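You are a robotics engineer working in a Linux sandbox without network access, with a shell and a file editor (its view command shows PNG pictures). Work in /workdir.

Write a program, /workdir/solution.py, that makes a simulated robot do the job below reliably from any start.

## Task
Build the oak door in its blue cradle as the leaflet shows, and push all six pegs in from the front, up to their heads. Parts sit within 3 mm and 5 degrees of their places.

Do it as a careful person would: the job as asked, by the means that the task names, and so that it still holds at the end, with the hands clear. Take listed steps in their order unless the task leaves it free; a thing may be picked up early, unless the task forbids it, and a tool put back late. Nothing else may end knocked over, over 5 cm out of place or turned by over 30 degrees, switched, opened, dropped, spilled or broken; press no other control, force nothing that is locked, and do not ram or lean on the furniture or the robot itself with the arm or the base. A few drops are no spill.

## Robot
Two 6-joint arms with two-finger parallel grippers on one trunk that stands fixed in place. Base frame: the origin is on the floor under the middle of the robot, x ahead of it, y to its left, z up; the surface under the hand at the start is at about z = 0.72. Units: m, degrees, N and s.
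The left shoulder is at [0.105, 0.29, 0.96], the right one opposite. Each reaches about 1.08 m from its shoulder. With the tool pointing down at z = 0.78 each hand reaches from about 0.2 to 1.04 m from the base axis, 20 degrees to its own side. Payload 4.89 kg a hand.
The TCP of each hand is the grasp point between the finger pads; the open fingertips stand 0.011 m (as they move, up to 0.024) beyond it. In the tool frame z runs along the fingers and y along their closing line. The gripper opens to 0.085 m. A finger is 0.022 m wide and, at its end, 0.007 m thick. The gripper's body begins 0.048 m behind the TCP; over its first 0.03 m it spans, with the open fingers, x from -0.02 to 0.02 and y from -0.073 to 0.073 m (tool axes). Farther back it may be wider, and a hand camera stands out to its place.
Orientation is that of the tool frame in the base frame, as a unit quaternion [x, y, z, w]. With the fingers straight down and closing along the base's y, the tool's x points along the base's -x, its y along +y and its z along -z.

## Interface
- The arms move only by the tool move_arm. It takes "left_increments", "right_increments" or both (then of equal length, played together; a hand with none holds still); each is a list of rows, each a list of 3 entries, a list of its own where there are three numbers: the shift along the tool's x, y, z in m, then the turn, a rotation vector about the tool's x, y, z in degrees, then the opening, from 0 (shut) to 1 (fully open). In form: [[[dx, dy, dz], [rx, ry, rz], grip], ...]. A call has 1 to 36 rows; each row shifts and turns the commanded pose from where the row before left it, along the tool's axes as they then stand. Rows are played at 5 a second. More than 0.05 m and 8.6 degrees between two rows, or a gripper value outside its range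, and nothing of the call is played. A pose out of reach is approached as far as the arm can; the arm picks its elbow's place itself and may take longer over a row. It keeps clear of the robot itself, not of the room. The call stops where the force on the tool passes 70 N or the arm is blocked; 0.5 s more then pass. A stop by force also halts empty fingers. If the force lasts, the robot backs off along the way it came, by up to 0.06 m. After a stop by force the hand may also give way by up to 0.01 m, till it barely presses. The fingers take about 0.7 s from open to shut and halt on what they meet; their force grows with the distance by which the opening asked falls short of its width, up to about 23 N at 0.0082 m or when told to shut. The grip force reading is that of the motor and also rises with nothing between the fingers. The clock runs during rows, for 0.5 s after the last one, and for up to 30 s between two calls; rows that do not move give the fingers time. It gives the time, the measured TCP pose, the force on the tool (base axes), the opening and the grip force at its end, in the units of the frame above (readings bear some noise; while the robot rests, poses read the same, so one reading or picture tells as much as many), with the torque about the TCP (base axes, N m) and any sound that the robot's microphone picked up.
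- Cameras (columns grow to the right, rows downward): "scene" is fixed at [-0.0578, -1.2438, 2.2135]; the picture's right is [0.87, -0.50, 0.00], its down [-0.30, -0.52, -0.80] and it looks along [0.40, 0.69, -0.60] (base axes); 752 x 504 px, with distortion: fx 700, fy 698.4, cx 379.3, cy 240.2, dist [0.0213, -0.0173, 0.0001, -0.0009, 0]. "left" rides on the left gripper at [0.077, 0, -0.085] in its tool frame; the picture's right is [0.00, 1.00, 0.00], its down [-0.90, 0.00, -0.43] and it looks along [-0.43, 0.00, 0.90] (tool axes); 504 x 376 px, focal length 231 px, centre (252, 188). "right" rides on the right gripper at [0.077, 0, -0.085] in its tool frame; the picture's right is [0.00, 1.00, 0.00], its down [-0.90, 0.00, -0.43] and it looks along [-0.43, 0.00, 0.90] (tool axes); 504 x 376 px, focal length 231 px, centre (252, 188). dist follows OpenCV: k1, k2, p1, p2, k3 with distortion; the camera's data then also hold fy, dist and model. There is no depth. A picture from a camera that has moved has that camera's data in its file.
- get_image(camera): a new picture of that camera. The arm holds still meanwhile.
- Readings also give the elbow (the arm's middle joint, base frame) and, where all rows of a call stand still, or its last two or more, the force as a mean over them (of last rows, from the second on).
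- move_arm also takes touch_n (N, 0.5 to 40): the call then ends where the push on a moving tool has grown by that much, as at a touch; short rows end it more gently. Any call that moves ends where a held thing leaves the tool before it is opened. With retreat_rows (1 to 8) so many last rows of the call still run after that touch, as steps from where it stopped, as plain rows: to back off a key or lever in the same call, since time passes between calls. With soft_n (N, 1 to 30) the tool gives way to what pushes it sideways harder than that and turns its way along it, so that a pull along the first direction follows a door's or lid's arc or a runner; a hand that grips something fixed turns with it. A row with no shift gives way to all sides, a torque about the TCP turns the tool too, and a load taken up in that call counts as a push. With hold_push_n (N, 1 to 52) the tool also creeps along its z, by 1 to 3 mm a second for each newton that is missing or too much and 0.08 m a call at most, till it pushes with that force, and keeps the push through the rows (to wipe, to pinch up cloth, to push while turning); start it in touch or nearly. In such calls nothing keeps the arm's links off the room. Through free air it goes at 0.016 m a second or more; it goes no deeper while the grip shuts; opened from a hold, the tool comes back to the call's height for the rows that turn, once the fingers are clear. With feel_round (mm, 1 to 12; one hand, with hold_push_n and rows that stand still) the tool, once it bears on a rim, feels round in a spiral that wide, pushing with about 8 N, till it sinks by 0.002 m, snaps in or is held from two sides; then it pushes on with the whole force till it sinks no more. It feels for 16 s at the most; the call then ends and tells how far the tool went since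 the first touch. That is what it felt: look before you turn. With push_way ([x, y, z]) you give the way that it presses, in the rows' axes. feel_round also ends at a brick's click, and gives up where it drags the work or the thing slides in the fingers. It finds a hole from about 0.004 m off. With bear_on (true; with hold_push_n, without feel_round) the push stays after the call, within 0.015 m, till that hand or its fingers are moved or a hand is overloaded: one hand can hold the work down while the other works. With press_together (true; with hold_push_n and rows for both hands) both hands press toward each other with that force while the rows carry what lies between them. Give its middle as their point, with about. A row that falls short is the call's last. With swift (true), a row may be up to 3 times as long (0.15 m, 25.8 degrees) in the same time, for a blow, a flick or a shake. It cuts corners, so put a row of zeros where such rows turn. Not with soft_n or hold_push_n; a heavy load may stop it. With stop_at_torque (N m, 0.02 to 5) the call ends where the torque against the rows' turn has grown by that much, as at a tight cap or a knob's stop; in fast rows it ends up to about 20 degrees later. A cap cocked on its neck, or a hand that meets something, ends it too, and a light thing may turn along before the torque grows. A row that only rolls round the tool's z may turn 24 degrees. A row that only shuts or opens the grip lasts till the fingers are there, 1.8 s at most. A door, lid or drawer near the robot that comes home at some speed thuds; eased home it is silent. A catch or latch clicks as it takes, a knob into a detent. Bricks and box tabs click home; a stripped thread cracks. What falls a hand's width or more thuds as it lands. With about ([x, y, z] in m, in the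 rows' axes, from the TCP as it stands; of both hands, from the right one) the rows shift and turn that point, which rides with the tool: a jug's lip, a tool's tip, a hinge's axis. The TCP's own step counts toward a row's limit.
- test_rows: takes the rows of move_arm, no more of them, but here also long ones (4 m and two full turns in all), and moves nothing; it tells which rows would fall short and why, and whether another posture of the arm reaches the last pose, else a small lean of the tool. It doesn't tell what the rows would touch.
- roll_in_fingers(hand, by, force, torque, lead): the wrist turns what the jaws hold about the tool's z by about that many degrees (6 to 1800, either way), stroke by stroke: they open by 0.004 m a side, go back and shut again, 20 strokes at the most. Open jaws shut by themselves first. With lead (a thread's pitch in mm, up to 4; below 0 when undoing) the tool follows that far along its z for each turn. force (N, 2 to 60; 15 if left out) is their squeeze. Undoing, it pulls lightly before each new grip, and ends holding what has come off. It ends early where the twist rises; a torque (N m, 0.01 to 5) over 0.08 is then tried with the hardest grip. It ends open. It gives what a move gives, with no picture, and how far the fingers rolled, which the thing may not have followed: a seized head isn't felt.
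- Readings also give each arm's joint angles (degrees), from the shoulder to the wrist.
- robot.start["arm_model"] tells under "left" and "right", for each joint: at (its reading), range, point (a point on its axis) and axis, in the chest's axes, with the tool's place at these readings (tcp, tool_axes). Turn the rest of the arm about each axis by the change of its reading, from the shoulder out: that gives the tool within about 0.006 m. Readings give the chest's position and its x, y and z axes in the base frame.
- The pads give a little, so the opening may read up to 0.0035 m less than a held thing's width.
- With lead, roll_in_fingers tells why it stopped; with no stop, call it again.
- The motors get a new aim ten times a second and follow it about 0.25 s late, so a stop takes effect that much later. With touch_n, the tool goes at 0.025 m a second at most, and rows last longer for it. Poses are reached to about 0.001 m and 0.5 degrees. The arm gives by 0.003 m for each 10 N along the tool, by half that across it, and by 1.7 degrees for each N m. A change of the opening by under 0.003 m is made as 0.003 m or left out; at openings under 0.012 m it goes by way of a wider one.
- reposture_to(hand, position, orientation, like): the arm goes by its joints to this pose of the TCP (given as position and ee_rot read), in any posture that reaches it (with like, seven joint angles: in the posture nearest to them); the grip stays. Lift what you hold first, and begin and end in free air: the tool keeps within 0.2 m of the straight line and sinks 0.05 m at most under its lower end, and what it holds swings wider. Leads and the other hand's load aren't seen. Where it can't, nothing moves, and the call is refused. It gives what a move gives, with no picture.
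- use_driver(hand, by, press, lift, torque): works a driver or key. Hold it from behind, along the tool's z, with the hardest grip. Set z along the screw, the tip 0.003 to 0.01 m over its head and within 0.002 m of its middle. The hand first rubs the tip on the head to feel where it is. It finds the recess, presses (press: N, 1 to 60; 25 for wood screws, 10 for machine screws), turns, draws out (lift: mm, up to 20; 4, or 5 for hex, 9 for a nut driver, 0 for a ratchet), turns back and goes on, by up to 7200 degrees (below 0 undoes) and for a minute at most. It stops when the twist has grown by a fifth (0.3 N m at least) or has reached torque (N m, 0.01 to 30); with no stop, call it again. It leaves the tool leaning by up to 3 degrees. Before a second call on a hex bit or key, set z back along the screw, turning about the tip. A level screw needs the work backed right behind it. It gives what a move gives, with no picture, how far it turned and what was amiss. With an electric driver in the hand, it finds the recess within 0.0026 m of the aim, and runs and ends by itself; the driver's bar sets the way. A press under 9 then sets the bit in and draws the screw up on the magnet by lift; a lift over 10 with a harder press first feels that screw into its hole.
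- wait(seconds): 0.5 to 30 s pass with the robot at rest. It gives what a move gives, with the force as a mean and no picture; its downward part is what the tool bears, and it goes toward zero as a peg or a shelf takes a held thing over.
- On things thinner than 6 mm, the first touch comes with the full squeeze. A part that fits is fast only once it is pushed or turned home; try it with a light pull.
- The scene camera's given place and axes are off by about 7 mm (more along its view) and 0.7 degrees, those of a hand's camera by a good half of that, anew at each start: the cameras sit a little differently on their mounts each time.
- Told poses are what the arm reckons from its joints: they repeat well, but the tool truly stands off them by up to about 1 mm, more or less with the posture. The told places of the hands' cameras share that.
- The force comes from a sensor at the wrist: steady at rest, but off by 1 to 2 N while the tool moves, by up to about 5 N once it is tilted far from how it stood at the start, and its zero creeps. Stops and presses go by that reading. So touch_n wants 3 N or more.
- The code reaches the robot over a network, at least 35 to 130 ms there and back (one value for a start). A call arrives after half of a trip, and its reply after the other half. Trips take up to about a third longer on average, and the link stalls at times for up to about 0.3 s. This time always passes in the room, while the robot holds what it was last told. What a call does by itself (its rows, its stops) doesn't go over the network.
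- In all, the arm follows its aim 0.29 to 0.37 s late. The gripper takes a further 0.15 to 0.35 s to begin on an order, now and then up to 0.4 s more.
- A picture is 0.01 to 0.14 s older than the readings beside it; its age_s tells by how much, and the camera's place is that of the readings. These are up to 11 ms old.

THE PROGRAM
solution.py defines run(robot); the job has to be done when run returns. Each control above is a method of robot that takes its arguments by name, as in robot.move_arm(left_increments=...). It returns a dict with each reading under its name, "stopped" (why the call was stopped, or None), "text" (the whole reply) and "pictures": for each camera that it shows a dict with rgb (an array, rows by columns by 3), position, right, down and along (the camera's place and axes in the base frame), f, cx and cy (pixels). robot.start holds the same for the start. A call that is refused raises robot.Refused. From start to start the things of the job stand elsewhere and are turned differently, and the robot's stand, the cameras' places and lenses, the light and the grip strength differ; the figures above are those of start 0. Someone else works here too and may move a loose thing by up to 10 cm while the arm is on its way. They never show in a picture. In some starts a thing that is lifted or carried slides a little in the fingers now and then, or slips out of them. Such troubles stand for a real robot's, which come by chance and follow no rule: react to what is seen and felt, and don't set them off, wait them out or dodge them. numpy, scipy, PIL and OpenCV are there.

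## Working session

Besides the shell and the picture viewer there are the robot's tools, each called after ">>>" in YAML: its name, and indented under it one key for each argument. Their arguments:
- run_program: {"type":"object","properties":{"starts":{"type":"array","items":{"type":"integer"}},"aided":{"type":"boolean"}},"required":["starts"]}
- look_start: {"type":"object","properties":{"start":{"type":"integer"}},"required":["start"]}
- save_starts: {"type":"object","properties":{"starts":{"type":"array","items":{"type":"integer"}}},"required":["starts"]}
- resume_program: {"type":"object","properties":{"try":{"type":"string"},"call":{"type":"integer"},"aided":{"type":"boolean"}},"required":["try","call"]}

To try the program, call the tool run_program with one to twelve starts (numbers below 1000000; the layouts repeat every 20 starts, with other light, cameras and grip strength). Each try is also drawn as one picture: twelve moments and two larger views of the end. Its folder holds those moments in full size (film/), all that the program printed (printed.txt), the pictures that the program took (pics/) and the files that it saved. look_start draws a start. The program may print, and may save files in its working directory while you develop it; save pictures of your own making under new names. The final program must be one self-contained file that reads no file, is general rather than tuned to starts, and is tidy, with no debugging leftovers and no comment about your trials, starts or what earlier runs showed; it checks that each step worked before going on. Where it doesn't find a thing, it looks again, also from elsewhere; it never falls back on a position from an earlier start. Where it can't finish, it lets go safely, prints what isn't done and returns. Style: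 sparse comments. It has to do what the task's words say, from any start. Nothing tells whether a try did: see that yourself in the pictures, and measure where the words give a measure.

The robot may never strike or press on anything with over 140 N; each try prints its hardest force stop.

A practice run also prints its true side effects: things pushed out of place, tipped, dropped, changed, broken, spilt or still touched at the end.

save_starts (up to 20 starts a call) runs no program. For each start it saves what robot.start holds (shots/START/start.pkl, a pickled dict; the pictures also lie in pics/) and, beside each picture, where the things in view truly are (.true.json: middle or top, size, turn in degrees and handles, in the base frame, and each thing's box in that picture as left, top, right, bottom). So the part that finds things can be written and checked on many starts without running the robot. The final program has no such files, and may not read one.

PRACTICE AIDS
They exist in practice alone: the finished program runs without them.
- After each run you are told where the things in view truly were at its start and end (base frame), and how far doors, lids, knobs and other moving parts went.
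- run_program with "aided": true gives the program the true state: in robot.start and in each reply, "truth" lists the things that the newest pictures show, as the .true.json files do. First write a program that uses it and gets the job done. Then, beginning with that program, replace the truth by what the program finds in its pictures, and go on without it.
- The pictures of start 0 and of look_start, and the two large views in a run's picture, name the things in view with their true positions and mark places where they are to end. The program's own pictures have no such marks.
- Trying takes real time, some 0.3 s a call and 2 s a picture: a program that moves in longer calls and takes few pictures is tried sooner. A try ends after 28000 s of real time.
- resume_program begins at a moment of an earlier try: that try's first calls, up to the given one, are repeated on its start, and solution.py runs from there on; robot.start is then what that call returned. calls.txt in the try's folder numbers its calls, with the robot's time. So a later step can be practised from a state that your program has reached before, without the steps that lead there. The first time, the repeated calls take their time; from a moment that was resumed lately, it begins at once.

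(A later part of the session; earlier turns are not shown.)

```bash
cd /workdir && cat src/f_steps.py src/g_bench.py
```

```text
# ---------------------------------------------------------------- grips and steps

Grip = namedtuple("Grip", "cost hold width")
Plan = namedtuple("Plan", "cost hand hold width")
UPRIGHT, WIDE = np.eye(4), 80
MARGIN = {STILE: 9, END_RAIL: 8, CENTRE_RAIL: 8, PANEL: 7, PEG: 6}


def grip(cost, axis, point, approach, flip, width, depth):
    """Fingers that close along the axis and reach past the point by depth; hold is the part in the tool frame."""
    tcp = point - approach * (fingertip(width) - depth)
    return Grip(cost, inv(frame(tcp, np.cross(axis * flip, approach), axis * flip, approach)), width)


def from_above(axis, lean):
    return apply(turn(axis, lean), -Z)


def grips_through(cost, height, width, depth):
    return [grip(cost + abs(lean) / 20, X, height * Z, from_above(X, lean), flip, width, depth)
            for lean in (0, -12, 12, -24, 24, -35, 35, -45, 45) for flip in SIDES]


def peg_grip(cost, lean, corner):
    """The leading corner of the pads lies at a point of the head, and the camera sees the tip beyond it."""
    return Grip(cost, shift(-11 * X) @ grip(cost, Y, corner, from_above(Y, lean), 1, 10, 0).hold, 10)


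def grips_round(axis, width, points, depth=3):
    across = np.roll(axis, 1)
    return [grip(norm(point) / 60, axis, np.array(point), apply(turn(axis, angle), across), flip, width, depth)
            for point in points for angle in range(0, 360, 15) for flip in SIDES]


def roomy(shape, grips):
    """The grips that keep the palm and knuckles off the part."""
    def room(option):
        balls, fingers = hand_balls(round(option.width))
        return clearance(balls[fingers:, :3], balls[fingers:, 3], [Body(shape, option.hold)])

    return [option for option in grips if room(option) > 3]


RAIL_GRIPS = grips_through(3, 48, 22, 14) + [
    grip(abs(lean + 30) / 20 + (flip < 0) + (height > 50) / 2, Y, height * Z, from_above(Y, lean), flip, 45, 14)
    for lean in range(-70, 31, 10) for flip in SIDES for height in (46, 54)]
PEG_GRIPS = [peg_grip(abs(lean + 26) / 5, lean, -6.5 * X) for lean in (-22, -26, -31, -36)]
PEG_GRIPS += [peg_grip(5, lean, (-4.5, 0, height)) for lean, height in ((-22, 4.4), (-26, 5.8))]

# Grips with which a part goes to its seat, for a part that faces as the door does.
GRIPS = {shape: roomy(shape, grips) for shape, grips in (
    (STILE, grips_through(0, 7, 22, 14)), (END_RAIL, RAIL_GRIPS), (CENTRE_RAIL, RAIL_GRIPS), (PEG, PEG_GRIPS),
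    (PANEL, grips_through(0, 28, 14, 11) + grips_through(0.3, 40, 14, 11) + grips_through(1.5, 63, 7.6, 8)))}


@lru_cache(None)
def any_grips(shape):
    """Grips that only have to lift a part, however it lies."""
    if shape is STILE:
        points = [y * Y for y in (0, -25, 25, -45, 45, -70, 70)]
        return roomy(shape, grips_round(X, 22, points) + grips_round(Z, 45, points))
    if shape is PANEL:
        points = [(0, 0, z) for z in (-30, 30)] + [(0, y, z) for y in (-22, 22) for z in (-30, 0, 30)]
        rim = [(0, y, z) for y in (-52, 0, 52) for z in (-62, 0, 62) if y or z]
        return roomy(shape, grips_round(X, 14, points, 6) + grips_round(X, 7.6, rim, 6))
    if shape is PEG:
        return grips_round(Y, 10, [-11 * X], 2) + grips_round(Z, 10, [-11 * X], 2)
    points, tenons = [z * Z for z in (0, -25, 25, -50, 50)], [z * Z for z in (-80, 80)]
    return roomy(shape, grips_round(X, 22, points) + grips_round(Y, 45, points)
                 + grips_round(X, 8, tenons) + grips_round(Y, 28, tenons))


def opening_for(shape, width):
    return min(OPEN, width + 2 * MARGIN[shape])


def pad_at(lean, depth, width):
    """The tool leaning back from a point that lies on its lower pad, by depth short of the tip."""
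    approach = from_above(Y, -lean)
    closing = np.cross(approach, Y)
    return inv(grip(0, closing, closing * width / 2, approach, 1, width, depth).hold)


def tipping_arc(length):
    """Tool poses that swing a lying panel up about its far edge, and the panel's lie once they close on it."""
    rises = np.linspace(0, 35, 15)
    arc = [shift(apply(turn(Y, rise), (2 - length) * X)) @ pad_at(lean, 2.5, WIDE)
           for rise, lean in zip(rises, np.interp(rises, (0, 20, 35), (18, 22, 30)))]
    grasp = shift(apply(turn(Y, 55), (42 - length) * X - 7 * Z)) @ pad_at(35, 0, 14)
    return arc + [grasp], turn(Y, 55) @ shift(-length / 2 * X)


class Step:
    """The way runs from where the part is lined up by eye to just before it meets its hosts.

    Sway is how far the hosts give before they bear.
    """

    def __init__(self, name, shape, place, way, hosts=(), facing=UPRIGHT, sway=0):
        self.name, self.shape, self.way, self.hosts, self.facing, self.sway = name, shape, way, hosts, facing, sway
        self.pose, self.out = shift(place) @ facing, way[-1] / norm(way[-1])


def leaflet():
    """The leaflet's stages; the steps within one may be taken in any order."""
    lower = Step("lower stile", STILE, 72.5 * Z, [60 * Z, 41 * Z])
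    rails = [Step(f"{name} rail", shape, y * Y + 160 * Z, [53 * Z, 35 * Z], [lower], facing)
             for name, shape, y, facing in zip(("left", "centre", "right"), (END_RAIL, CENTRE_RAIL, END_RAIL), JOINTS,
                                               (UPRIGHT, UPRIGHT, HALF_TURNS[2]))]
    panels = [Step(f"{name} panel", PANEL, y * Y + 159.5 * Z, [147 * Z - 32 * X, 145 * Z - 14 * X, 144 * Z], hosts)
              for name, y, hosts in (("left", PITCH / 2, rails[:2]), ("right", -PITCH / 2, rails[1:]))]
    upper = Step("upper stile", STILE, 247.5 * Z, [55 * Z, 35 * Z], rails, HALF_TURNS[1])
    pegs = [[Step(f"{row} {name} peg", PEG, y * Y + z * Z - 8.5 * X, [-38 * X, -26 * X], [host], sway=sway)
             for name, y in zip(("left", "centre", "right"), JOINTS)]
            for row, z, host, sway in (("lower", 78, lower, 0), ("upper", 242, upper, 10))]
    return [[lower], [rails[0], rails[2], rails[1]], panels, [upper], *pegs]


STAGES = leaflet()
STEPS = sum(STAGES, [])

# Kinds of part as they are laid out: count, variants (shape, resting pose), yaws, search reach.
STOCK = [
    (2, [(STILE, shift(22.5 * Z) @ HALF_TURNS[1]), (STILE, shift(22.5 * Z))], np.arange(-90, 90, 2), 8),
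    (3, [(END_RAIL, shift(103 * Z)), (END_RAIL, shift(103 * Z) @ HALF_TURNS[2])], [0], 20),
    (6, [(PEG_HEAD, shift(33 * Z) @ turn(Y, -4))], [0], 8),
    (2, [(PANEL, shift(78.5 * Z))], [0], 24)]
RACKS = {END_RAIL: RAIL_RACK, CENTRE_RAIL: RAIL_RACK, PANEL: PANEL_RACK, PEG: PEG_BLOCK}

# Each hand's views of the table: the point looked at, heading, dip and distance.
SIGHTS = [[((-70, 230, 60), -75, 45, 380), ((-90, 130, 40), -35, 55, 400),
           ((-80, 0, 30), 0, 68, 390), ((-70, -60, 30), 30, 52, 420)],
          [((-70, -300, 50), 75, 45, 380), ((-90, -200, 30), 40, 55, 400),
           ((-90, -280, 30), 0, 60, 360), ((-70, -90, 30), 5, 52, 430)]]
WIDER = [[((40, 200, 30), -50, 72, 430), ((-120, 400, 30), -10, 70, 420)],
         [((30, -120, 30), 35, 75, 450), ((-90, -440, 30), -5, 70, 420)]]
NUDGES = sorted(itertools.product((0, -12, 12, -24, 24, -40, 40), (0, -8, 8, -16, 18), (0, 40, 90, 150, 210)),
                key=lambda n: abs(n[0]) / 14 + abs(n[1]) / 8 + n[2] / 60)


# ---------------------------------------------------------------- knowing where things are

class Bench:
    """The two hands and what they have seen of the table."""

    def __init__(self, robot):
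        self.robot = robot
        self.hands = left, right = Hand(robot, "left"), Hand(robot, "right")
        left.other, right.other = right, left
        self.cradle = Body(CRADLE, shift(800, 0, 720))
        self.loose, self.racks, self.placed = [], [], {}
        self.seen, self.setbacks, self.random = False, 0, np.random.default_rng(0)

    def holder(self):
        return next((hand for hand in self.hands if hand.load), None)

    def doubt(self):
        """A random cost, so that a way that keeps failing isn't chosen every time."""
        return self.random.random() * 2 * max(0, self.setbacks - 1)

    def scene(self, *without):
        return [b for b in [self.cradle] + self.loose + self.racks + list(self.placed.values()) if b not in without]

    def obstacles(self, *without):
        shapes = [TABLE, LEAFLET] + [UNSEEN] * (not self.seen)
        return self.scene(*without) + [Body(shape, self.cradle.pose) for shape in shapes]

    def along(self, offset):
        return shift(self.cradle.pose[:3, :3] @ offset)

    def goal(self, step):
        """Where a step's part belongs, given where its hosts were last seen."""
        offsets = []
        for host in step.hosts:
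            nearest = apply(inv(host.pose), step.pose[:3, 3] + step.way[-1]).clip(host.shape.lo, host.shape.hi)
            offsets.append(apply(self.placed[host].pose, nearest) - apply(self.cradle.pose @ host.pose, nearest))
        return shift(np.mean(offsets or [0 * X], 0)) @ self.cradle.pose @ step.pose

    def move(self, hand, goal):
        route = hand.route(goal, self.obstacles())
        if route is None and not hand.other.load:
            aside = hand.other.route(hand.other.rest, self.obstacles())
            if aside:
                hand.other.travel(aside)
                route = hand.route(goal, self.obstacles())
        if route is None:
            raise Trouble(f"the {hand.side} hand has no free way")
        hand.travel(route)

    def park(self, hand):
        if norm(untwist(inv(hand.rest) @ hand.pose)) > 20:
            self.move(hand, hand.rest)
        if self.seen and hand.opening > 25:
            hand.set_opening(20)

    def glance(self, hand, point, heading, dip, distance, through=()):
        """A view of a point past some bodies from about this direction, or None where the hand can't get to any."""
        obstacles = self.obstacles()

        def usable(goal):
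            q = hand.chain.joints(goal)
            eye = (goal @ hand.mount.pose)[:3, 3]
            clear = q is not None and hand.rooms([q], obstacles, berth=20 + 5 * self.setbacks)[0] > 16
            return clear and not hidden(eye, point[None], through)[0]

        goals = (hand.viewpoint(point, *np.add((heading, dip, distance), more)) for more in NUDGES)
        for goal in itertools.islice(filter(usable, goals), 0, 12, 4):
            route = hand.route(goal, obstacles)
            if route is not None:
                hand.travel(route)
                return hand.look()
        return None

    def tour(self, sights, veer=0):
        views = []
        for hand, its in zip(self.hands, sights):
            self.park(hand.other)
            views += [self.glance(hand, apply(self.cradle.pose, point), heading + veer, *way) for point, heading, *way in its]
        return [view for view in views if view]

    def spot_cradle(self, views):
        search = Search(views, blue, shift(720 * Z), ((400, 1200), 850))
        found = search.candidates(PLATE, UPRIGHT, np.arange(-90, 90, 3), 1)
        if found:
            self.cradle.pose = found[0][1]
        return bool(found)

    def survey(self):
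        views = [hand.look(self.robot.start["pictures"][hand.side]) for hand in self.hands]
        mounts = {hand.mount: (4, 0.4) for hand in self.hands}
        self.spot_cradle(views)
        for veer, enough in ((0, 0.5), (20, 0.42), (-20, 0.3)):
            self.cradle.pose = shift(self.cradle.pose[:3, 3])
            views += self.tour(SIGHTS, veer)
            for hand in self.hands:
                align_mount([view for view in views if view.mount is hand.mount])
            self.spot_cradle(views)
            snap(views, self.cradle, [], lattice((40, 14, 0, 0, 0, 6), (2, 2, 1, 1, 1, 0.5)), self.cradle.pose)
            fit(views, {self.cradle: (10, 10, 2, 0.02, 0.02, 3), **mounts}, [], reaches=COARSE + FINE)
            if support(views, self.cradle, [])[0] > enough:
                break
        else:
            raise Trouble("the cradle isn't in sight")
        search = Search(views, oak, self.cradle.pose, ((-320, 80), (-520, 450)), [self.cradle])
        for count, *kind in STOCK:
            for _ in range(count):
                part = search.find(*kind) or Body(kind[0][0][0], NOWHERE)
                part.shape = PEG if part.shape is PEG_HEAD else part.shape
                search.exclude(part)
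                self.loose.append(part)
                if part.shape in RACKS:
                    place = shift((part.pose - self.cradle.pose)[:3, 3]) @ self.cradle.pose
                    self.racks.append(Body(RACKS[part.shape], place))
                    search.known.append(self.racks[-1])
        scene = self.scene()
        max((p for p in self.loose if p.shape is END_RAIL), key=lambda rail: evidence(
            views, Body(CENTRE_RAIL, rail.pose), self.scene(rail)) - evidence(views, rail, scene)).shape = CENTRE_RAIL
        for part in self.loose[:2]:
            snap(views, part, scene, lattice((0, 40), 1), part.pose)
        fit(views, {self.cradle: (1, 1, 1, 0.02, 0.02, 0.2), **dict.fromkeys(self.loose, (2, 0.5)), **mounts}, scene)
        self.seen = True
        for hand in self.hands:
            hand.brink = apply(self.cradle.pose, -250 * X)[0]
        if any(part.pose[2, 3] < 0 for part in self.loose):
            self.take_stock()

    def measure(self, views, part=None, sigma=None):
        """Fits the door so far, and a part, to some views."""
        loose = {part: sigma} if part else {}
        for step, other in self.placed.items():
            if other.shape is not PEG:
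                other.pose, loose[other] = self.cradle.pose @ step.pose, (0.6, 0.8, 0.4, 0.1, 0.4, 0.1)
        fit(views, loose, self.scene(), [self.cradle], COARSE[1:])
        return part and support(views, part, self.scene())[0]

    def withdraw(self, hand):
        if hand.rooms([hand.angles], self.obstacles())[0] < 15:
            hand.back_off()
        rise = self.cradle.pose[2, 3] + 300 - hand.pose[2, 3]
        hand.travel(rise > 20 and hand.route(shift(rise * Z) @ hand.pose, self.obstacles()) or [])

    def take_stock(self):
        """Looks the whole table over and finds again whatever has moved."""
        for hand in self.hands:
            self.withdraw(hand)
        for hand in self.hands:
            self.park(hand)
        self.seen, views, moved = False, [], []
        parts = sorted(self.loose + list(self.placed.values()), key=lambda part: -norm(part.shape.hi))
        for veer in (0, 25):
            views += self.tour([near + far for near, far in zip(SIGHTS, WIDER)], veer)
            hunt, missing = Hunt(views, self.cradle.pose), []
            for part in parts:
                if support(views, part, self.scene())[0] < IN_SIGHT:
                    (moved if hunt.find(part, self.scene(part)) else missing).append(part)
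            if not missing:
                break
        self.seen = True
        for part in moved:
            point = apply(inv(self.cradle.pose), part.pose[:3, 3])
            close = self.tour([[(point, side * heading, 50, 230) for heading in (70, -10)] for side in SIDES])
            polish(views + close, part, self.scene())
        for step, part in list(self.placed.items()):
            if part in missing or part in moved and abs(part.pose - self.cradle.pose @ step.pose)[:3, 3].max() > 4:
                self.loose.append(self.placed.pop(step))
            elif part in moved:
                part.pose = self.cradle.pose @ step.pose
        for part in missing:
            part.pose = NOWHERE
```

```bash
cd /workdir && cat src/h_job.py
```

```text
# ---------------------------------------------------------------- choosing grips

AROUND = [apply(turn(Z, yaw), X) for yaw in range(0, 360, 45)]
WAYS_OUT = [[48 * Z]] + [[reach * way + 8 * Z, reach * way + 48 * Z] for reach in (15, 40) for way in AROUND]
ATTITUDES = [turn(Z, yaw) @ turn(Y, pitch) @ turn(X, roll)
             for yaw in range(0, 360, 30) for pitch in range(-90, 91, 30) for roll in range(0, 360, 30)]


def ranked(plans):
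    return sorted((plan for plan in plans if plan.cost < np.inf), key=lambda plan: plan.cost)


class Planner(Bench):
    def way_out(self, part):
        """The offsets by which a part comes free of what holds it, or None where it is hemmed in."""
        for step in STEPS:
            off = apply(inv(self.cradle.pose), part.pose[:3, 3]) - step.pose[:3, 3]
            inside = norm(np.cross(off, step.out)) < 6 and -4 < off @ step.out < norm(step.way[-1])
            if inside and step.shape is part.shape:
                return [offset - step.out * (off @ step.out) for offset in step.way[::-1]]
        if any(norm((rack.pose - part.pose)[:3, 3]) < 6 for rack in self.racks):
            return [-38 * X - 2.5 * Z if part.shape is PEG else 48 * Z]
        for way in WAYS_OUT:
            offsets = np.linspace(0 * X, way[0], 5)[1:].tolist() + np.linspace(way[0], way[-1], 4).tolist()
            if spacing(part.shape, [self.along(offset) @ part.pose for offset in offsets], self.scene(part)) > -2.5:
                return way
        return None

    def effort(self, hand, poses, opening, part):
        """How awkward some tool poses at a part are for a hand; infinite where it can't take them."""
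        qs = [hand.chain.joints(T) for T in poses]
        if any(q is None for q in qs):
            return np.inf
        spheres = hand.spheres(qs, opening)
        room = min(clearance(*spheres, self.obstacles(part)), gap(spheres, hand.other.parked) - 25)
        if room < 0.5:
            return np.inf
        slack = np.minimum(qs - LIMITS[:, 0], LIMITS[:, 1] - qs).min(0)
        across = max(0, -poses[0][1, 3] * hand.chain.mirror[1])
        return max(0, 10 - room) / 4 + np.clip(25 - slack, 0, None).sum() / 8 + across / 300

    def pickings(self, part, plans):
        """Those of some plans by which a part can be taken from where it lies, easiest first."""
        way, found = self.way_out(part), []
        for plan in plans if way else []:
            pose = part.pose @ inv(plan.hold)
            if pose[2, 2] < 0.05:
                poses = [pose, pose @ shift(-STANDOFF * Z)] + [self.along(offset) @ pose for offset in way]
                effort = self.effort(plan.hand, poses, opening_for(part.shape, plan.width), part) + self.doubt()
                found.append(plan._replace(cost=plan.cost + effort))
        return ranked(found)

    def any_plans(self, shape, hands):
        return [Plan(option.cost, hand, option.hold, option.width) for hand in hands for option in any_grips(shape)]

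    def seat(self, step, hold):
        """The tool's pose with the part home, or with the fingers at the door where they cover a peg's shaft."""
        proud = 0
        if step.shape is PEG:
            proud = max(0, apply(inv(hold), box(11, 0, fingertip(10)))[:, 0].max() + 4)
        return self.along(proud * step.out) @ self.goal(step) @ inv(hold) if proud < 10 else None

    def seat_effort(self, hand, part, step, hold, width):
        seat = self.seat(step, hold)
        if seat is None or seat[2, 2] > -0.25:
            return np.inf
        way = [self.along(offset) @ self.goal(step) @ inv(hold) for offset in step.way]
        return self.effort(hand, [seat, seat @ shift(-STANDOFF * Z)] + way, opening_for(part.shape, width), part)

    def open_steps(self, part, steps):
        """The steps that take this part and that no other part is in the way of."""
        others = [other for other in self.loose if other is not part]
        return [step for step in steps if step.shape is part.shape and spacing(
            step.shape, [self.along(share * step.way[-1]) @ self.goal(step) for share in (0, 0.5, 1)], others) > 1]

    def seatings(self, hands, part, steps):
        """The grips with which a part can be brought to a seat, easiest first."""
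        plans = []
        for (rank, step), hand, option in itertools.product(enumerate(steps), hands, GRIPS[part.shape]):
            hold = option.hold @ step.facing
            cost = 10 * rank + option.cost + self.seat_effort(hand, part, step, hold, option.width)
            plans += [Plan(cost, hand, hold @ same, option.width) for same in SYMMETRY[part.shape]]
        return ranked(plans)

    def meeting(self, part, giving, takings):
        """A plan for the taker and a pose of the part at which one hand can pass it to the other, or None."""
        margin = 2 * MARGIN[part.shape]
        middle = apply(self.cradle.pose, (-170, np.clip(-self.cradle.pose[1, 3], -330, 200), 0))

        def spheres(plan):
            balls = hand_balls(round(plan.width + margin))[0]
            centres = [apply(inv(plan.hold), balls[:, :3] - back * Z) for back in (0, 20, STANDOFF)]
            return np.vstack(centres), np.tile(balls[:, 3], 3)

        apart = (t for t in takings if t.hand is not giving.hand and gap(spheres(giving), spheres(t)) > 12)
        for taking in itertools.islice(apart, 6):
            both, options = (giving, taking), []
            for height, attitude in itertools.product((200, 300), ATTITUDES):
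                pose = shift(middle + height * Z) @ attitude
                tools = [pose @ inv(plan.hold) for plan in both]
                if max(tool[2, 2] for tool in tools) > 0.1:
                    continue
                qs = [[plan.hand.chain.joints(tool @ shift(-back * Z)) for back in (0, STANDOFF)]
                      for plan, tool in zip(both, tools)]
                if all(q is not None for q in qs[0] + qs[1]):
                    slack = np.minimum(qs - LIMITS[:, 0], LIMITS[:, 1] - qs).min()
                    options.append((min(slack, 35) - height / 20 - self.doubt(), pose, qs))
            for _, pose, qs in sorted(options, key=lambda option: -option[0])[:30]:
                arms = [plan.hand.spheres(q, plan.width + margin) for plan, q in zip(both, qs)]
                links = [plan.hand.chain.balls(q, ROUGH_HAND[3:]) for plan, q in zip(both, qs)]
                rooms = [clearance(*arm, self.obstacles(part)) for arm in arms]
                rooms += [spacing(part.shape, [pose], self.obstacles(part)), gap(arms[0], links[1]), gap(arms[1], links[0])]
                if min(rooms) > 30:
                    return taking, pose
        return None

    def resting_place(self, hand, steps):
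        """An open place on the table for the held part, if possible one from which it can go straight to its seat."""
        part, options = hand.load, []
        for rest, yaw in itertools.product(QUARTER_TURNS, range(0, 90, 30)):
            attitude = turn(Z, yaw) @ rest
            if (attitude @ inv(hand.hold))[2, 2] < -0.4:
                lo, hi = np.sort(apply(attitude, part.shape.corners), axis=0)[[0, -1]]
                for x, y in itertools.product(np.arange(-302 - lo[0], -60, 45), np.arange(-500 - lo[1], 500 - hi[1], 60)):
                    pose = self.cradle.pose @ shift(x, y, 6 - lo[2]) @ attitude
                    room = spacing(part.shape, [pose], self.scene(part))
                    toppling = 200 + abs(x + 140) + abs(y) / 4 if hi[2] > 30 else 0
                    cost = abs(pose[1, 3]) / 15 - min(room, 100) + toppling + 5 * self.doubt()
                    options += [(cost, pose @ inv(hand.hold))] * int(room > 15)
        opening, held = opening_for(part.shape, hand.width), part.pose
        easy = (T for _, T in sorted(options, key=lambda option: option[0])
                if self.effort(hand, [T, T @ shift(-STANDOFF * Z), shift(50 * Z) @ T], opening, part) < 6)
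        tools, finals = list(itertools.islice(easy, 12)), self.seatings(self.hands, part, steps)
        for tool in tools:
            part.pose = shift(-6 * Z) @ tool @ hand.hold
            if self.pickings(part, finals):
                tools = [tool]
                break
        part.pose = held
        if not tools:
            raise Trouble("there is no room to put the part down")
        return tools[0]

    def lie_of(self, panel):
        """A fallen panel's pose in the cradle's frame, x towards the door and z up, and its length along that x."""
        local = inv(self.cradle.pose) @ panel.pose
        turned = max((T for T in QUARTER_TURNS if abs(T[0, 2]) > 0.5), key=lambda T: (local @ T)[[0, 2], [0, 2]] @ (1, 9))
        return local @ turned, 2 * abs(turned[:3, 0]) @ PANEL.hi

    def easiest(self, part, opening, path):
        """The hand that best takes a path given in the cradle's frame, with its poses, or None."""
        options = [(hand, self.cradle.pose @ np.array(path) @ flip) for hand in self.hands for flip in SYMMETRY[STILE]]
        costs = [self.effort(hand, poses, opening, part) + self.doubt() for hand, poses in options]
        return options[np.argmin(costs)] if min(costs) < np.inf else None


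# ---------------------------------------------------------------- handling parts

class Handler(Planner):
    def pick(self, part, plan):
        hand, giver = plan.hand, self.holder()
        if not giver:
            self.park(hand.other)
        hand.opening = opening_for(part.shape, plan.width)
        self.move(hand, part.pose @ inv(plan.hold) @ shift(-STANDOFF * Z))
        before, scene, views = part.pose, self.scene(), [hand.look()]
        if giver:
            views.append(giver.look())
            self.find_in_fingers(giver, views)
        elif part.shape is STILE:
            hand.claim = [hand.chain.joints(part.pose @ inv(plan.hold))]
            views += filter(None, [self.glance(hand.other, part.pose[:3, 3], 0, 38, 330)])
            hand.claim = []
            snap(views, part, scene, lattice((0, 110), 1), part.pose, 0.01)
        snap(views, part, scene, lattice((6, 6), 1), reluctance=0.05)
        fit(views, {part: (1.5, 0.5)}, scene, reaches=COARSE[1:], arm_error=(0.2, 0.04))
        if giver:
            giver.hold = inv(giver.pose) @ part.pose
        if support(views, part, scene)[0] < 0.27 or abs(part.corners() - apply(before, part.shape.corners)).max() > 12:
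            raise Trouble("the part isn't where it was")
        grasp = part.pose @ inv(plan.hold)
        hand.slide(grasp @ shift(-0.75 * STANDOFF * Z), 6)
        hand.aim = between(hand.aim, hand.pose, 0.6)
        hand.slide(grasp, 5, touch_n=8)
        self.take(part, plan)

    def take(self, part, plan):
        """Closes the fingers on a part and lifts it free."""
        hand, giver, opening = plan.hand, self.holder(), plan.hand.opening
        grasp, way = part.pose @ inv(plan.hold), self.way_out(part) or WAYS_OUT[0]
        if norm((hand.pose - grasp)[:3, 3]) < 4:
            hand.set_opening(0)
        if not -7.5 < hand.width - plan.width < 2 or hand.width < 6:
            hand.set_opening(opening)
            hand.back_off()
            raise Trouble("the fingers didn't close on the part")
        if giver:
            self.release(giver)
        # The pads square the part up and centre it between them.
        hand.load, hand.hold = part, twist(untwist(inv(hand.pose) @ grasp) * (1, 0, 1, 0, 1, 0)) @ plan.hold
        if giver:
            return self.park(giver)
        self.park(hand.other)
        start = hand.aim
        for offset in way:
            if hand.slide(self.along(offset) @ start, 6, touch_n=20):
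                self.release(hand)
                raise Trouble("the part didn't come free")

    def release(self, hand):
        opening = opening_for(hand.load.shape, hand.width)
        hand.load = None
        hand.set_opening(opening)
        hand.back_off()

    def find_in_fingers(self, hand, views):
        """Searches the ways in which a part can slide between the pads; gives how firmly its pose is then known."""
        part, pads = hand.load, hand.pose @ shift((fingertip(hand.width) - 8) * Z)
        size = norm(part.shape.hi)
        reach, turning, step = (3.5, 25, 0.5) if part.shape is PEG else (30, 12, 2)
        slides = lattice((reach, 0, reach, 0, turning), (step, 1, step, 1, np.degrees(step / size), 1))
        slides[:, [0, 2]] -= np.round(0.6 * reach * pads[2, [0, 2]] / step) * step
        part.pose = hand.pose @ hand.hold
        snap(views, part, self.scene(), slides, pads, 0.1)
        return firmness((step, 0.7, step, 0.12, np.degrees(1.3 * step / size), 0.12), inv(pads) @ part.pose)

    def hand_over(self, giver, steps):
        """Passes the held part to the other hand, for its seat or for a better grip of this one."""
        part, taker = giver.load, giver.other
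        giving, finals = Plan(0, giver, giver.hold, giver.width), self.seatings(self.hands, part, steps)
        found = self.meeting(part, giving, finals)
        if not found:
            options = ranked(self.any_plans(part.shape, [taker]))[:400:3]
            meetings = (self.meeting(part, giving, [option]) for option in options)
            found = next((m for m in meetings if m and self.meeting(part, m[0], finals)), None)
        if found:
            self.park(taker)
            self.move(giver, found[1] @ inv(giver.hold))
            self.pick(part, found[0])
        return bool(found)

    def set_down(self, hand, steps=()):
        tool = self.resting_place(hand, steps)
        self.park(hand.other)
        self.move(hand, shift(40 * Z) @ tool)
        hand.slide(tool, 6, touch_n=5)
        hand.slide(shift(-15 * Z) @ hand.aim, 2, touch_n=4)
        self.release(hand)

    def feel_down(self, hand, opening, above, touching):
        self.park(hand.other)
        hand.set_opening(min(opening, hand.opening))
        hand.opening = opening
        self.move(hand, above)
        hand.slide(between(above, touching, 0.8), 6)
        if not hand.slide(between(above, touching, 1.25), 2, touch_n=4):
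            raise Trouble("the fingertips found nothing to bear on")

    def rake(self, panel):
        """Draws a fallen panel off the cradle by the edge of its raised field; tells whether it could be tried."""
        lie, length = self.lie_of(panel)
        draw = (apply(inv(self.cradle.pose), panel.corners())[:, 0].max() - PLATE_FRONT + 12) / max(lie[0, 0], 0.7)
        lean = turn(Z, np.degrees(np.arctan2(lie[1, 0], lie[0, 0]))) @ pad_at(35, 0, 1)
        points = apply(lie, [(length / 2 - 10, 0, 40), (length / 2 - 10, 0, 8), (length / 2 - 10 - draw, 0, 7)])
        found = self.easiest(panel, 1, [shift(point) @ lean for point in points])
        drawn = self.along(-draw * X) @ panel.pose
        if not found or spacing(PANEL, [drawn], [part for part in self.loose if part is not panel]) < 0:
            return False
        hand, (above, start, end) = found
        self.feel_down(hand, 0, above, start)
        hand.slide(end @ inv(start) @ hand.aim, 3, touch_n=15)
        self.take_stock()
        return True

    def tip_up(self, panel):
        """Pushes a flat panel against the cradle, tips it up on one pad and takes it; tells whether it could be tried."""
        lie, length = self.lie_of(panel)
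        behind = apply(inv(self.cradle.pose), panel.corners())[:, 0].min() - 7
        pivot, (arc, raised) = shift(PLATE_FRONT, np.clip(lie[1, 3], -170, 170), 5.4), tipping_arc(length)
        path = [shift(behind, lie[1, 3], height) @ pad_at(18, 2.5, WIDE) for height in (45, 5.4)]
        found = self.easiest(panel, WIDE, path + [pivot @ T for T in arc])
        if not found:
            return False
        hand, (above, start, *arc) = found
        self.feel_down(hand, WIDE, above, start)
        level = shift((hand.aim - start)[2, 3] * Z + 0.7 * Z)
        hand.slide(level @ start, 2)
        hand.slide(level @ self.along(25 * X) @ arc[0], 3, touch_n=6)
        short = (hand.aim - arc[0])[:3, 3] @ self.cradle.pose[:3, 0] + 2
        if abs(short) > 4 or lie[0, 0] < 0.98:
            self.take_stock()
            return True
        level = level @ self.along(short * X)
        hand.follow([hand.aim] + [level @ T for T in arc], 4)
        panel.pose = level @ self.cradle.pose @ pivot @ raised @ inv(self.cradle.pose @ lie) @ panel.pose
        self.take(panel, Plan(0, hand, inv(hand.aim) @ panel.pose, 14))
        return True


# ---------------------------------------------------------------- the job

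AIMS = [(0, 0), (0, 0), (0, 1.5), (0, -1.5), (1.5, 0), (-1.5, 0)]


class Job(Handler):
    def fetch(self, steps):
        """Picks up a part for one of these steps, if possible with a grip that takes it to its seat."""
        def turn_of(part):
            wanted = [step.shape for step in steps].index(part.shape)
            in_seat = any(norm((part.pose - self.goal(step))[:3, 3]) < 30 for step in steps)
            return not in_seat, wanted, part.pose[0, 3] - part.pose[1, 3] / 9

        parts = [p for p in self.loose if p.pose[2, 3] > 0 and any(p.shape is step.shape for step in steps)]
        finals = {}
        for part in sorted(parts, key=turn_of):
            finals[part] = self.seatings(self.hands, part, self.open_steps(part, steps))
            for plan in self.pickings(part, finals[part]):
                return self.pick(part, plan)
        for part in sorted(finals, key=lambda part: not finals[part]):
            plans = self.pickings(part, self.any_plans(part.shape, self.hands))
            passable = (plan for plan in plans[:60] if part.shape is not PEG and self.meeting(part, plan, finals[part]))
            for plan in itertools.chain(passable, plans):
                return self.pick(part, plan)
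        if not any(self.free_up(part) for part in finals):
            raise Trouble(f"no hand can take a part for the {steps[0].name}")

    def free_up(self, part):
        """Does something about a part that no hand can take as it lies; tells whether there was anything to try."""
        if part.shape is PANEL:
            on_cradle = apply(inv(self.cradle.pose), part.corners())[:, 0].max() > PLATE_FRONT + 2
            if self.rake(part) if on_cradle else self.tip_up(part):
                return True
        near = {other: spacing(other.shape, [other.pose], [part]) for other in self.loose if other is not part}
        for other in sorted(near, key=near.get):
            if near[other] < 75 and other.shape is not PEG:
                for plan in self.pickings(other, self.any_plans(other.shape, self.hands)):
                    self.pick(other, plan)
                    return True
        return False

    def over(self, hand, step, offset):
        return self.along(offset) @ self.goal(step) @ inv(hand.hold)

    def witness(self, hand, step):
        """This hand's view and the other hand's, which looks along the closing line."""
        part, seat = hand.load, self.seat(step, hand.hold)
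        point = part.pose[:3, 3] - (abs(step.out) @ part.shape.hi - 3) * step.out
        sideways = abs(hand.pose[:3, 1] @ self.cradle.pose[:3, 1]) > 0.7
        way = (76 * hand.chain.mirror[1], 22, 200) if sideways else (0, 20, 260)
        hand.claim = [q for q in map(hand.chain.joints, (seat, seat @ shift(-STANDOFF * Z))) if q is not None]
        other = self.glance(hand.other, point, *way, self.scene(part) + [Body(hand_shape(round(hand.width)), hand.pose)])
        hand.claim = []
        return [hand.look()] + [other] * bool(other)

    def locate(self, hand, views):
        """Measures the held part against the door; tells how far it is from where it was thought to be."""
        part, before = hand.load, hand.load.corners()
        if self.measure(views, part, self.find_in_fingers(hand, views)) < 0.2:
            raise Trouble("the part doesn't show in the fingers")
        turn_right(views, part, self.scene())
        hand.hold = inv(hand.pose) @ part.pose
        return abs(part.corners() - before).max()

    def line_up(self, hand, step):
        if step.shape is PEG:
            return self.line_up_peg(hand, step)
        for _ in range(3):
            self.move(hand, self.over(hand, step, step.way[0]))
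            if self.locate(hand, self.witness(hand, step)) < 5 or not self.can_seat(hand, step):
                break

    def line_up_peg(self, hand, step):
        """A peg shows poorly against the door, so it is measured against the bare table first."""
        peg = hand.load
        across = sorted(range(-160, 161, 40), key=lambda y: abs(y - step.pose[1, 3]))
        tools = [self.cradle.pose @ shift(-180, y, 25) @ inv(hand.hold) for y in across]
        self.move(hand, next((T for T in tools if self.effort(hand, [T], 20, peg) < 5), tools[0]))
        views = [hand.look()]
        fit(views, {peg: self.find_in_fingers(hand, views)}, self.scene(), arm_error=(0.01, 0.002))
        hand.hold = inv(hand.pose) @ peg.pose
        if self.can_seat(hand, step):
            self.move(hand, self.over(hand, step, step.way[0]))
            view = hand.look()
            self.measure([view])
            hand.hold = inv(hand.pose) @ view.hand.pose @ hand.hold

    def can_seat(self, hand, step):
        return self.seat_effort(hand, hand.load, step, hand.hold, hand.width) < np.inf

    def place(self, hand, step):
        """Lines the held part up by eye and pushes it home; after a miss it backs off and looks again."""
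        part = hand.load
        for offset in AIMS:
            self.line_up(hand, step)
            if not self.can_seat(hand, step):
                return
            home = self.insert(hand, step, offset @ np.array([Y, np.cross(step.out, Y)]))
            if home and (step.shape is PEG or self.looks_seated(hand, step)):
                self.release(hand)
                return self.check(step, part, [hand.look() for hand in self.hands])
            for point in step.way[::-1]:
                pose = self.over(hand, step, point)
                if (pose - hand.pose)[:3, 3] @ self.along(step.out)[:3, 3] > -3:
                    hand.slide(pose, 5, touch_n=20)
        raise Trouble(f"the {step.name} doesn't go in")

    def insert(self, hand, step, aside):
        *way, last = [self.over(hand, step, point + aside) for point in step.way]
        if any(hand.slide(pose, 4, touch_n=6) for pose in way):
            return False
        hand.settle(last, self.along(8 * step.out)[:3, 3], 0.6 if step.shape is PEG else 1)
        seat, out = self.seat(step, hand.hold), self.along(step.out)[:3, 3]

        def short():
            return out @ (hand.pose - seat)[:3, 3] + step.sway

        def push(force):
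            return hand.slide(shift(-(short() + 3 + step.sway / 2) * out) @ hand.aim, 2.5, touch_n=force)

        home = 3.5 + 0.6 * step.sway
        push(6)
        if step.shape is PEG and short() > 17:
            return False
        # Each stop leaves the hand where the chamfers have steered it, so a new push goes on from there.
        for force in (10, 13, 13) if short() > home or step.shape is PEG else ():
            if not push(force) or short() < home:
                break
        if short() > home and step.shape is not PEG:
            hand.play([hand.aim] * 3, hold_push_n=10, feel_round=3, push_way=(-out @ hand.aim[:3, :3]).tolist())
            hand.aim = hand.pose
            push(12)
        return short() < home

    def looks_seated(self, hand, step):
        """Whether the part has come along with the hand, so that it is safe to let go."""
        self.locate(hand, [hand.look(), hand.other.look()])
        return norm((hand.load.pose - self.goal(step))[:3, 3]) < 6

    def check(self, step, part, views):
        """Counts a step as done if its part shows in its seat."""
        part.pose = self.goal(step)
        snap(views, part, self.scene(), np.outer(range(-1, 16), np.r_[step.out, 0, 0, 0]), self.cradle.pose, 0.02)
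        if self.measure(views, part, (2, 0.6)) < (IN_SIGHT if step.shape is PEG else 0.25):
            raise Trouble(f"the {step.name} doesn't show in its place")
        turn_right(views, part, self.scene())
        off = (part.corners() - apply(self.goal(step), part.shape.corners)) @ self.cradle.pose[:3, :3]
        if (off @ step.out).max() < (4.5 if step.shape is PANEL else 2) and abs(off).max() < 5:
            self.loose.remove(part)
            self.placed[step] = part

    def advance(self, steps):
        """Does the next thing that one of these steps needs."""
        hand = self.holder()
        if hand is None:
            return self.fetch(steps)
        part = hand.load
        steps = self.open_steps(part, steps)
        for step in steps:
            effort, same = min(((self.seat_effort(hand, part, step, hand.hold @ same, hand.width), same)
                                for same in SYMMETRY[part.shape]), key=lambda option: option[0])
            if effort < np.inf:
                hand.hold, part.pose = hand.hold @ same, part.pose @ same
                return self.place(hand, step)
        if not (steps and part.shape is not PEG and self.hand_over(hand, steps)):
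            self.set_down(hand, steps)

    def due(self):
        """The steps left in the first stage that isn't finished."""
        return next(filter(None, ([step for step in stage if step not in self.placed] for stage in STAGES)), [])

    def build(self):
        for _ in range(90):
            steps, done = self.due(), len(self.placed)
            if not steps:
                return
            try:
                self.advance(steps)
            except Trouble:
                self.setbacks += 1
                if self.setbacks > 8:
                    raise
                if self.holder() and self.setbacks % 3 == 0:
                    self.set_down(self.holder(), steps)
                if not self.holder():
                    self.take_stock()
            if len(self.placed) > done:
                self.setbacks = 0

    def finish(self):
        """Puts down whatever is held and takes the hands away, as far as that can be done."""
        for action, hand in itertools.product((self.put_away, self.withdraw, self.park), self.hands):
            with suppress(Trouble, self.robot.Refused):
                action(hand)

    def put_away(self, hand):
        if hand.load:
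            self.set_down(hand)


def run(robot):
    job = Job(robot)
    try:
        job.survey()
        job.build()
    except (Trouble, robot.Refused) as trouble:
        print("Stopped:", trouble)
    job.finish()
    left = [step.name for step in STEPS if step not in job.placed]
    print("Not done: " + ", ".join(left) if left else "The door is built and all six pegs are in.")
```

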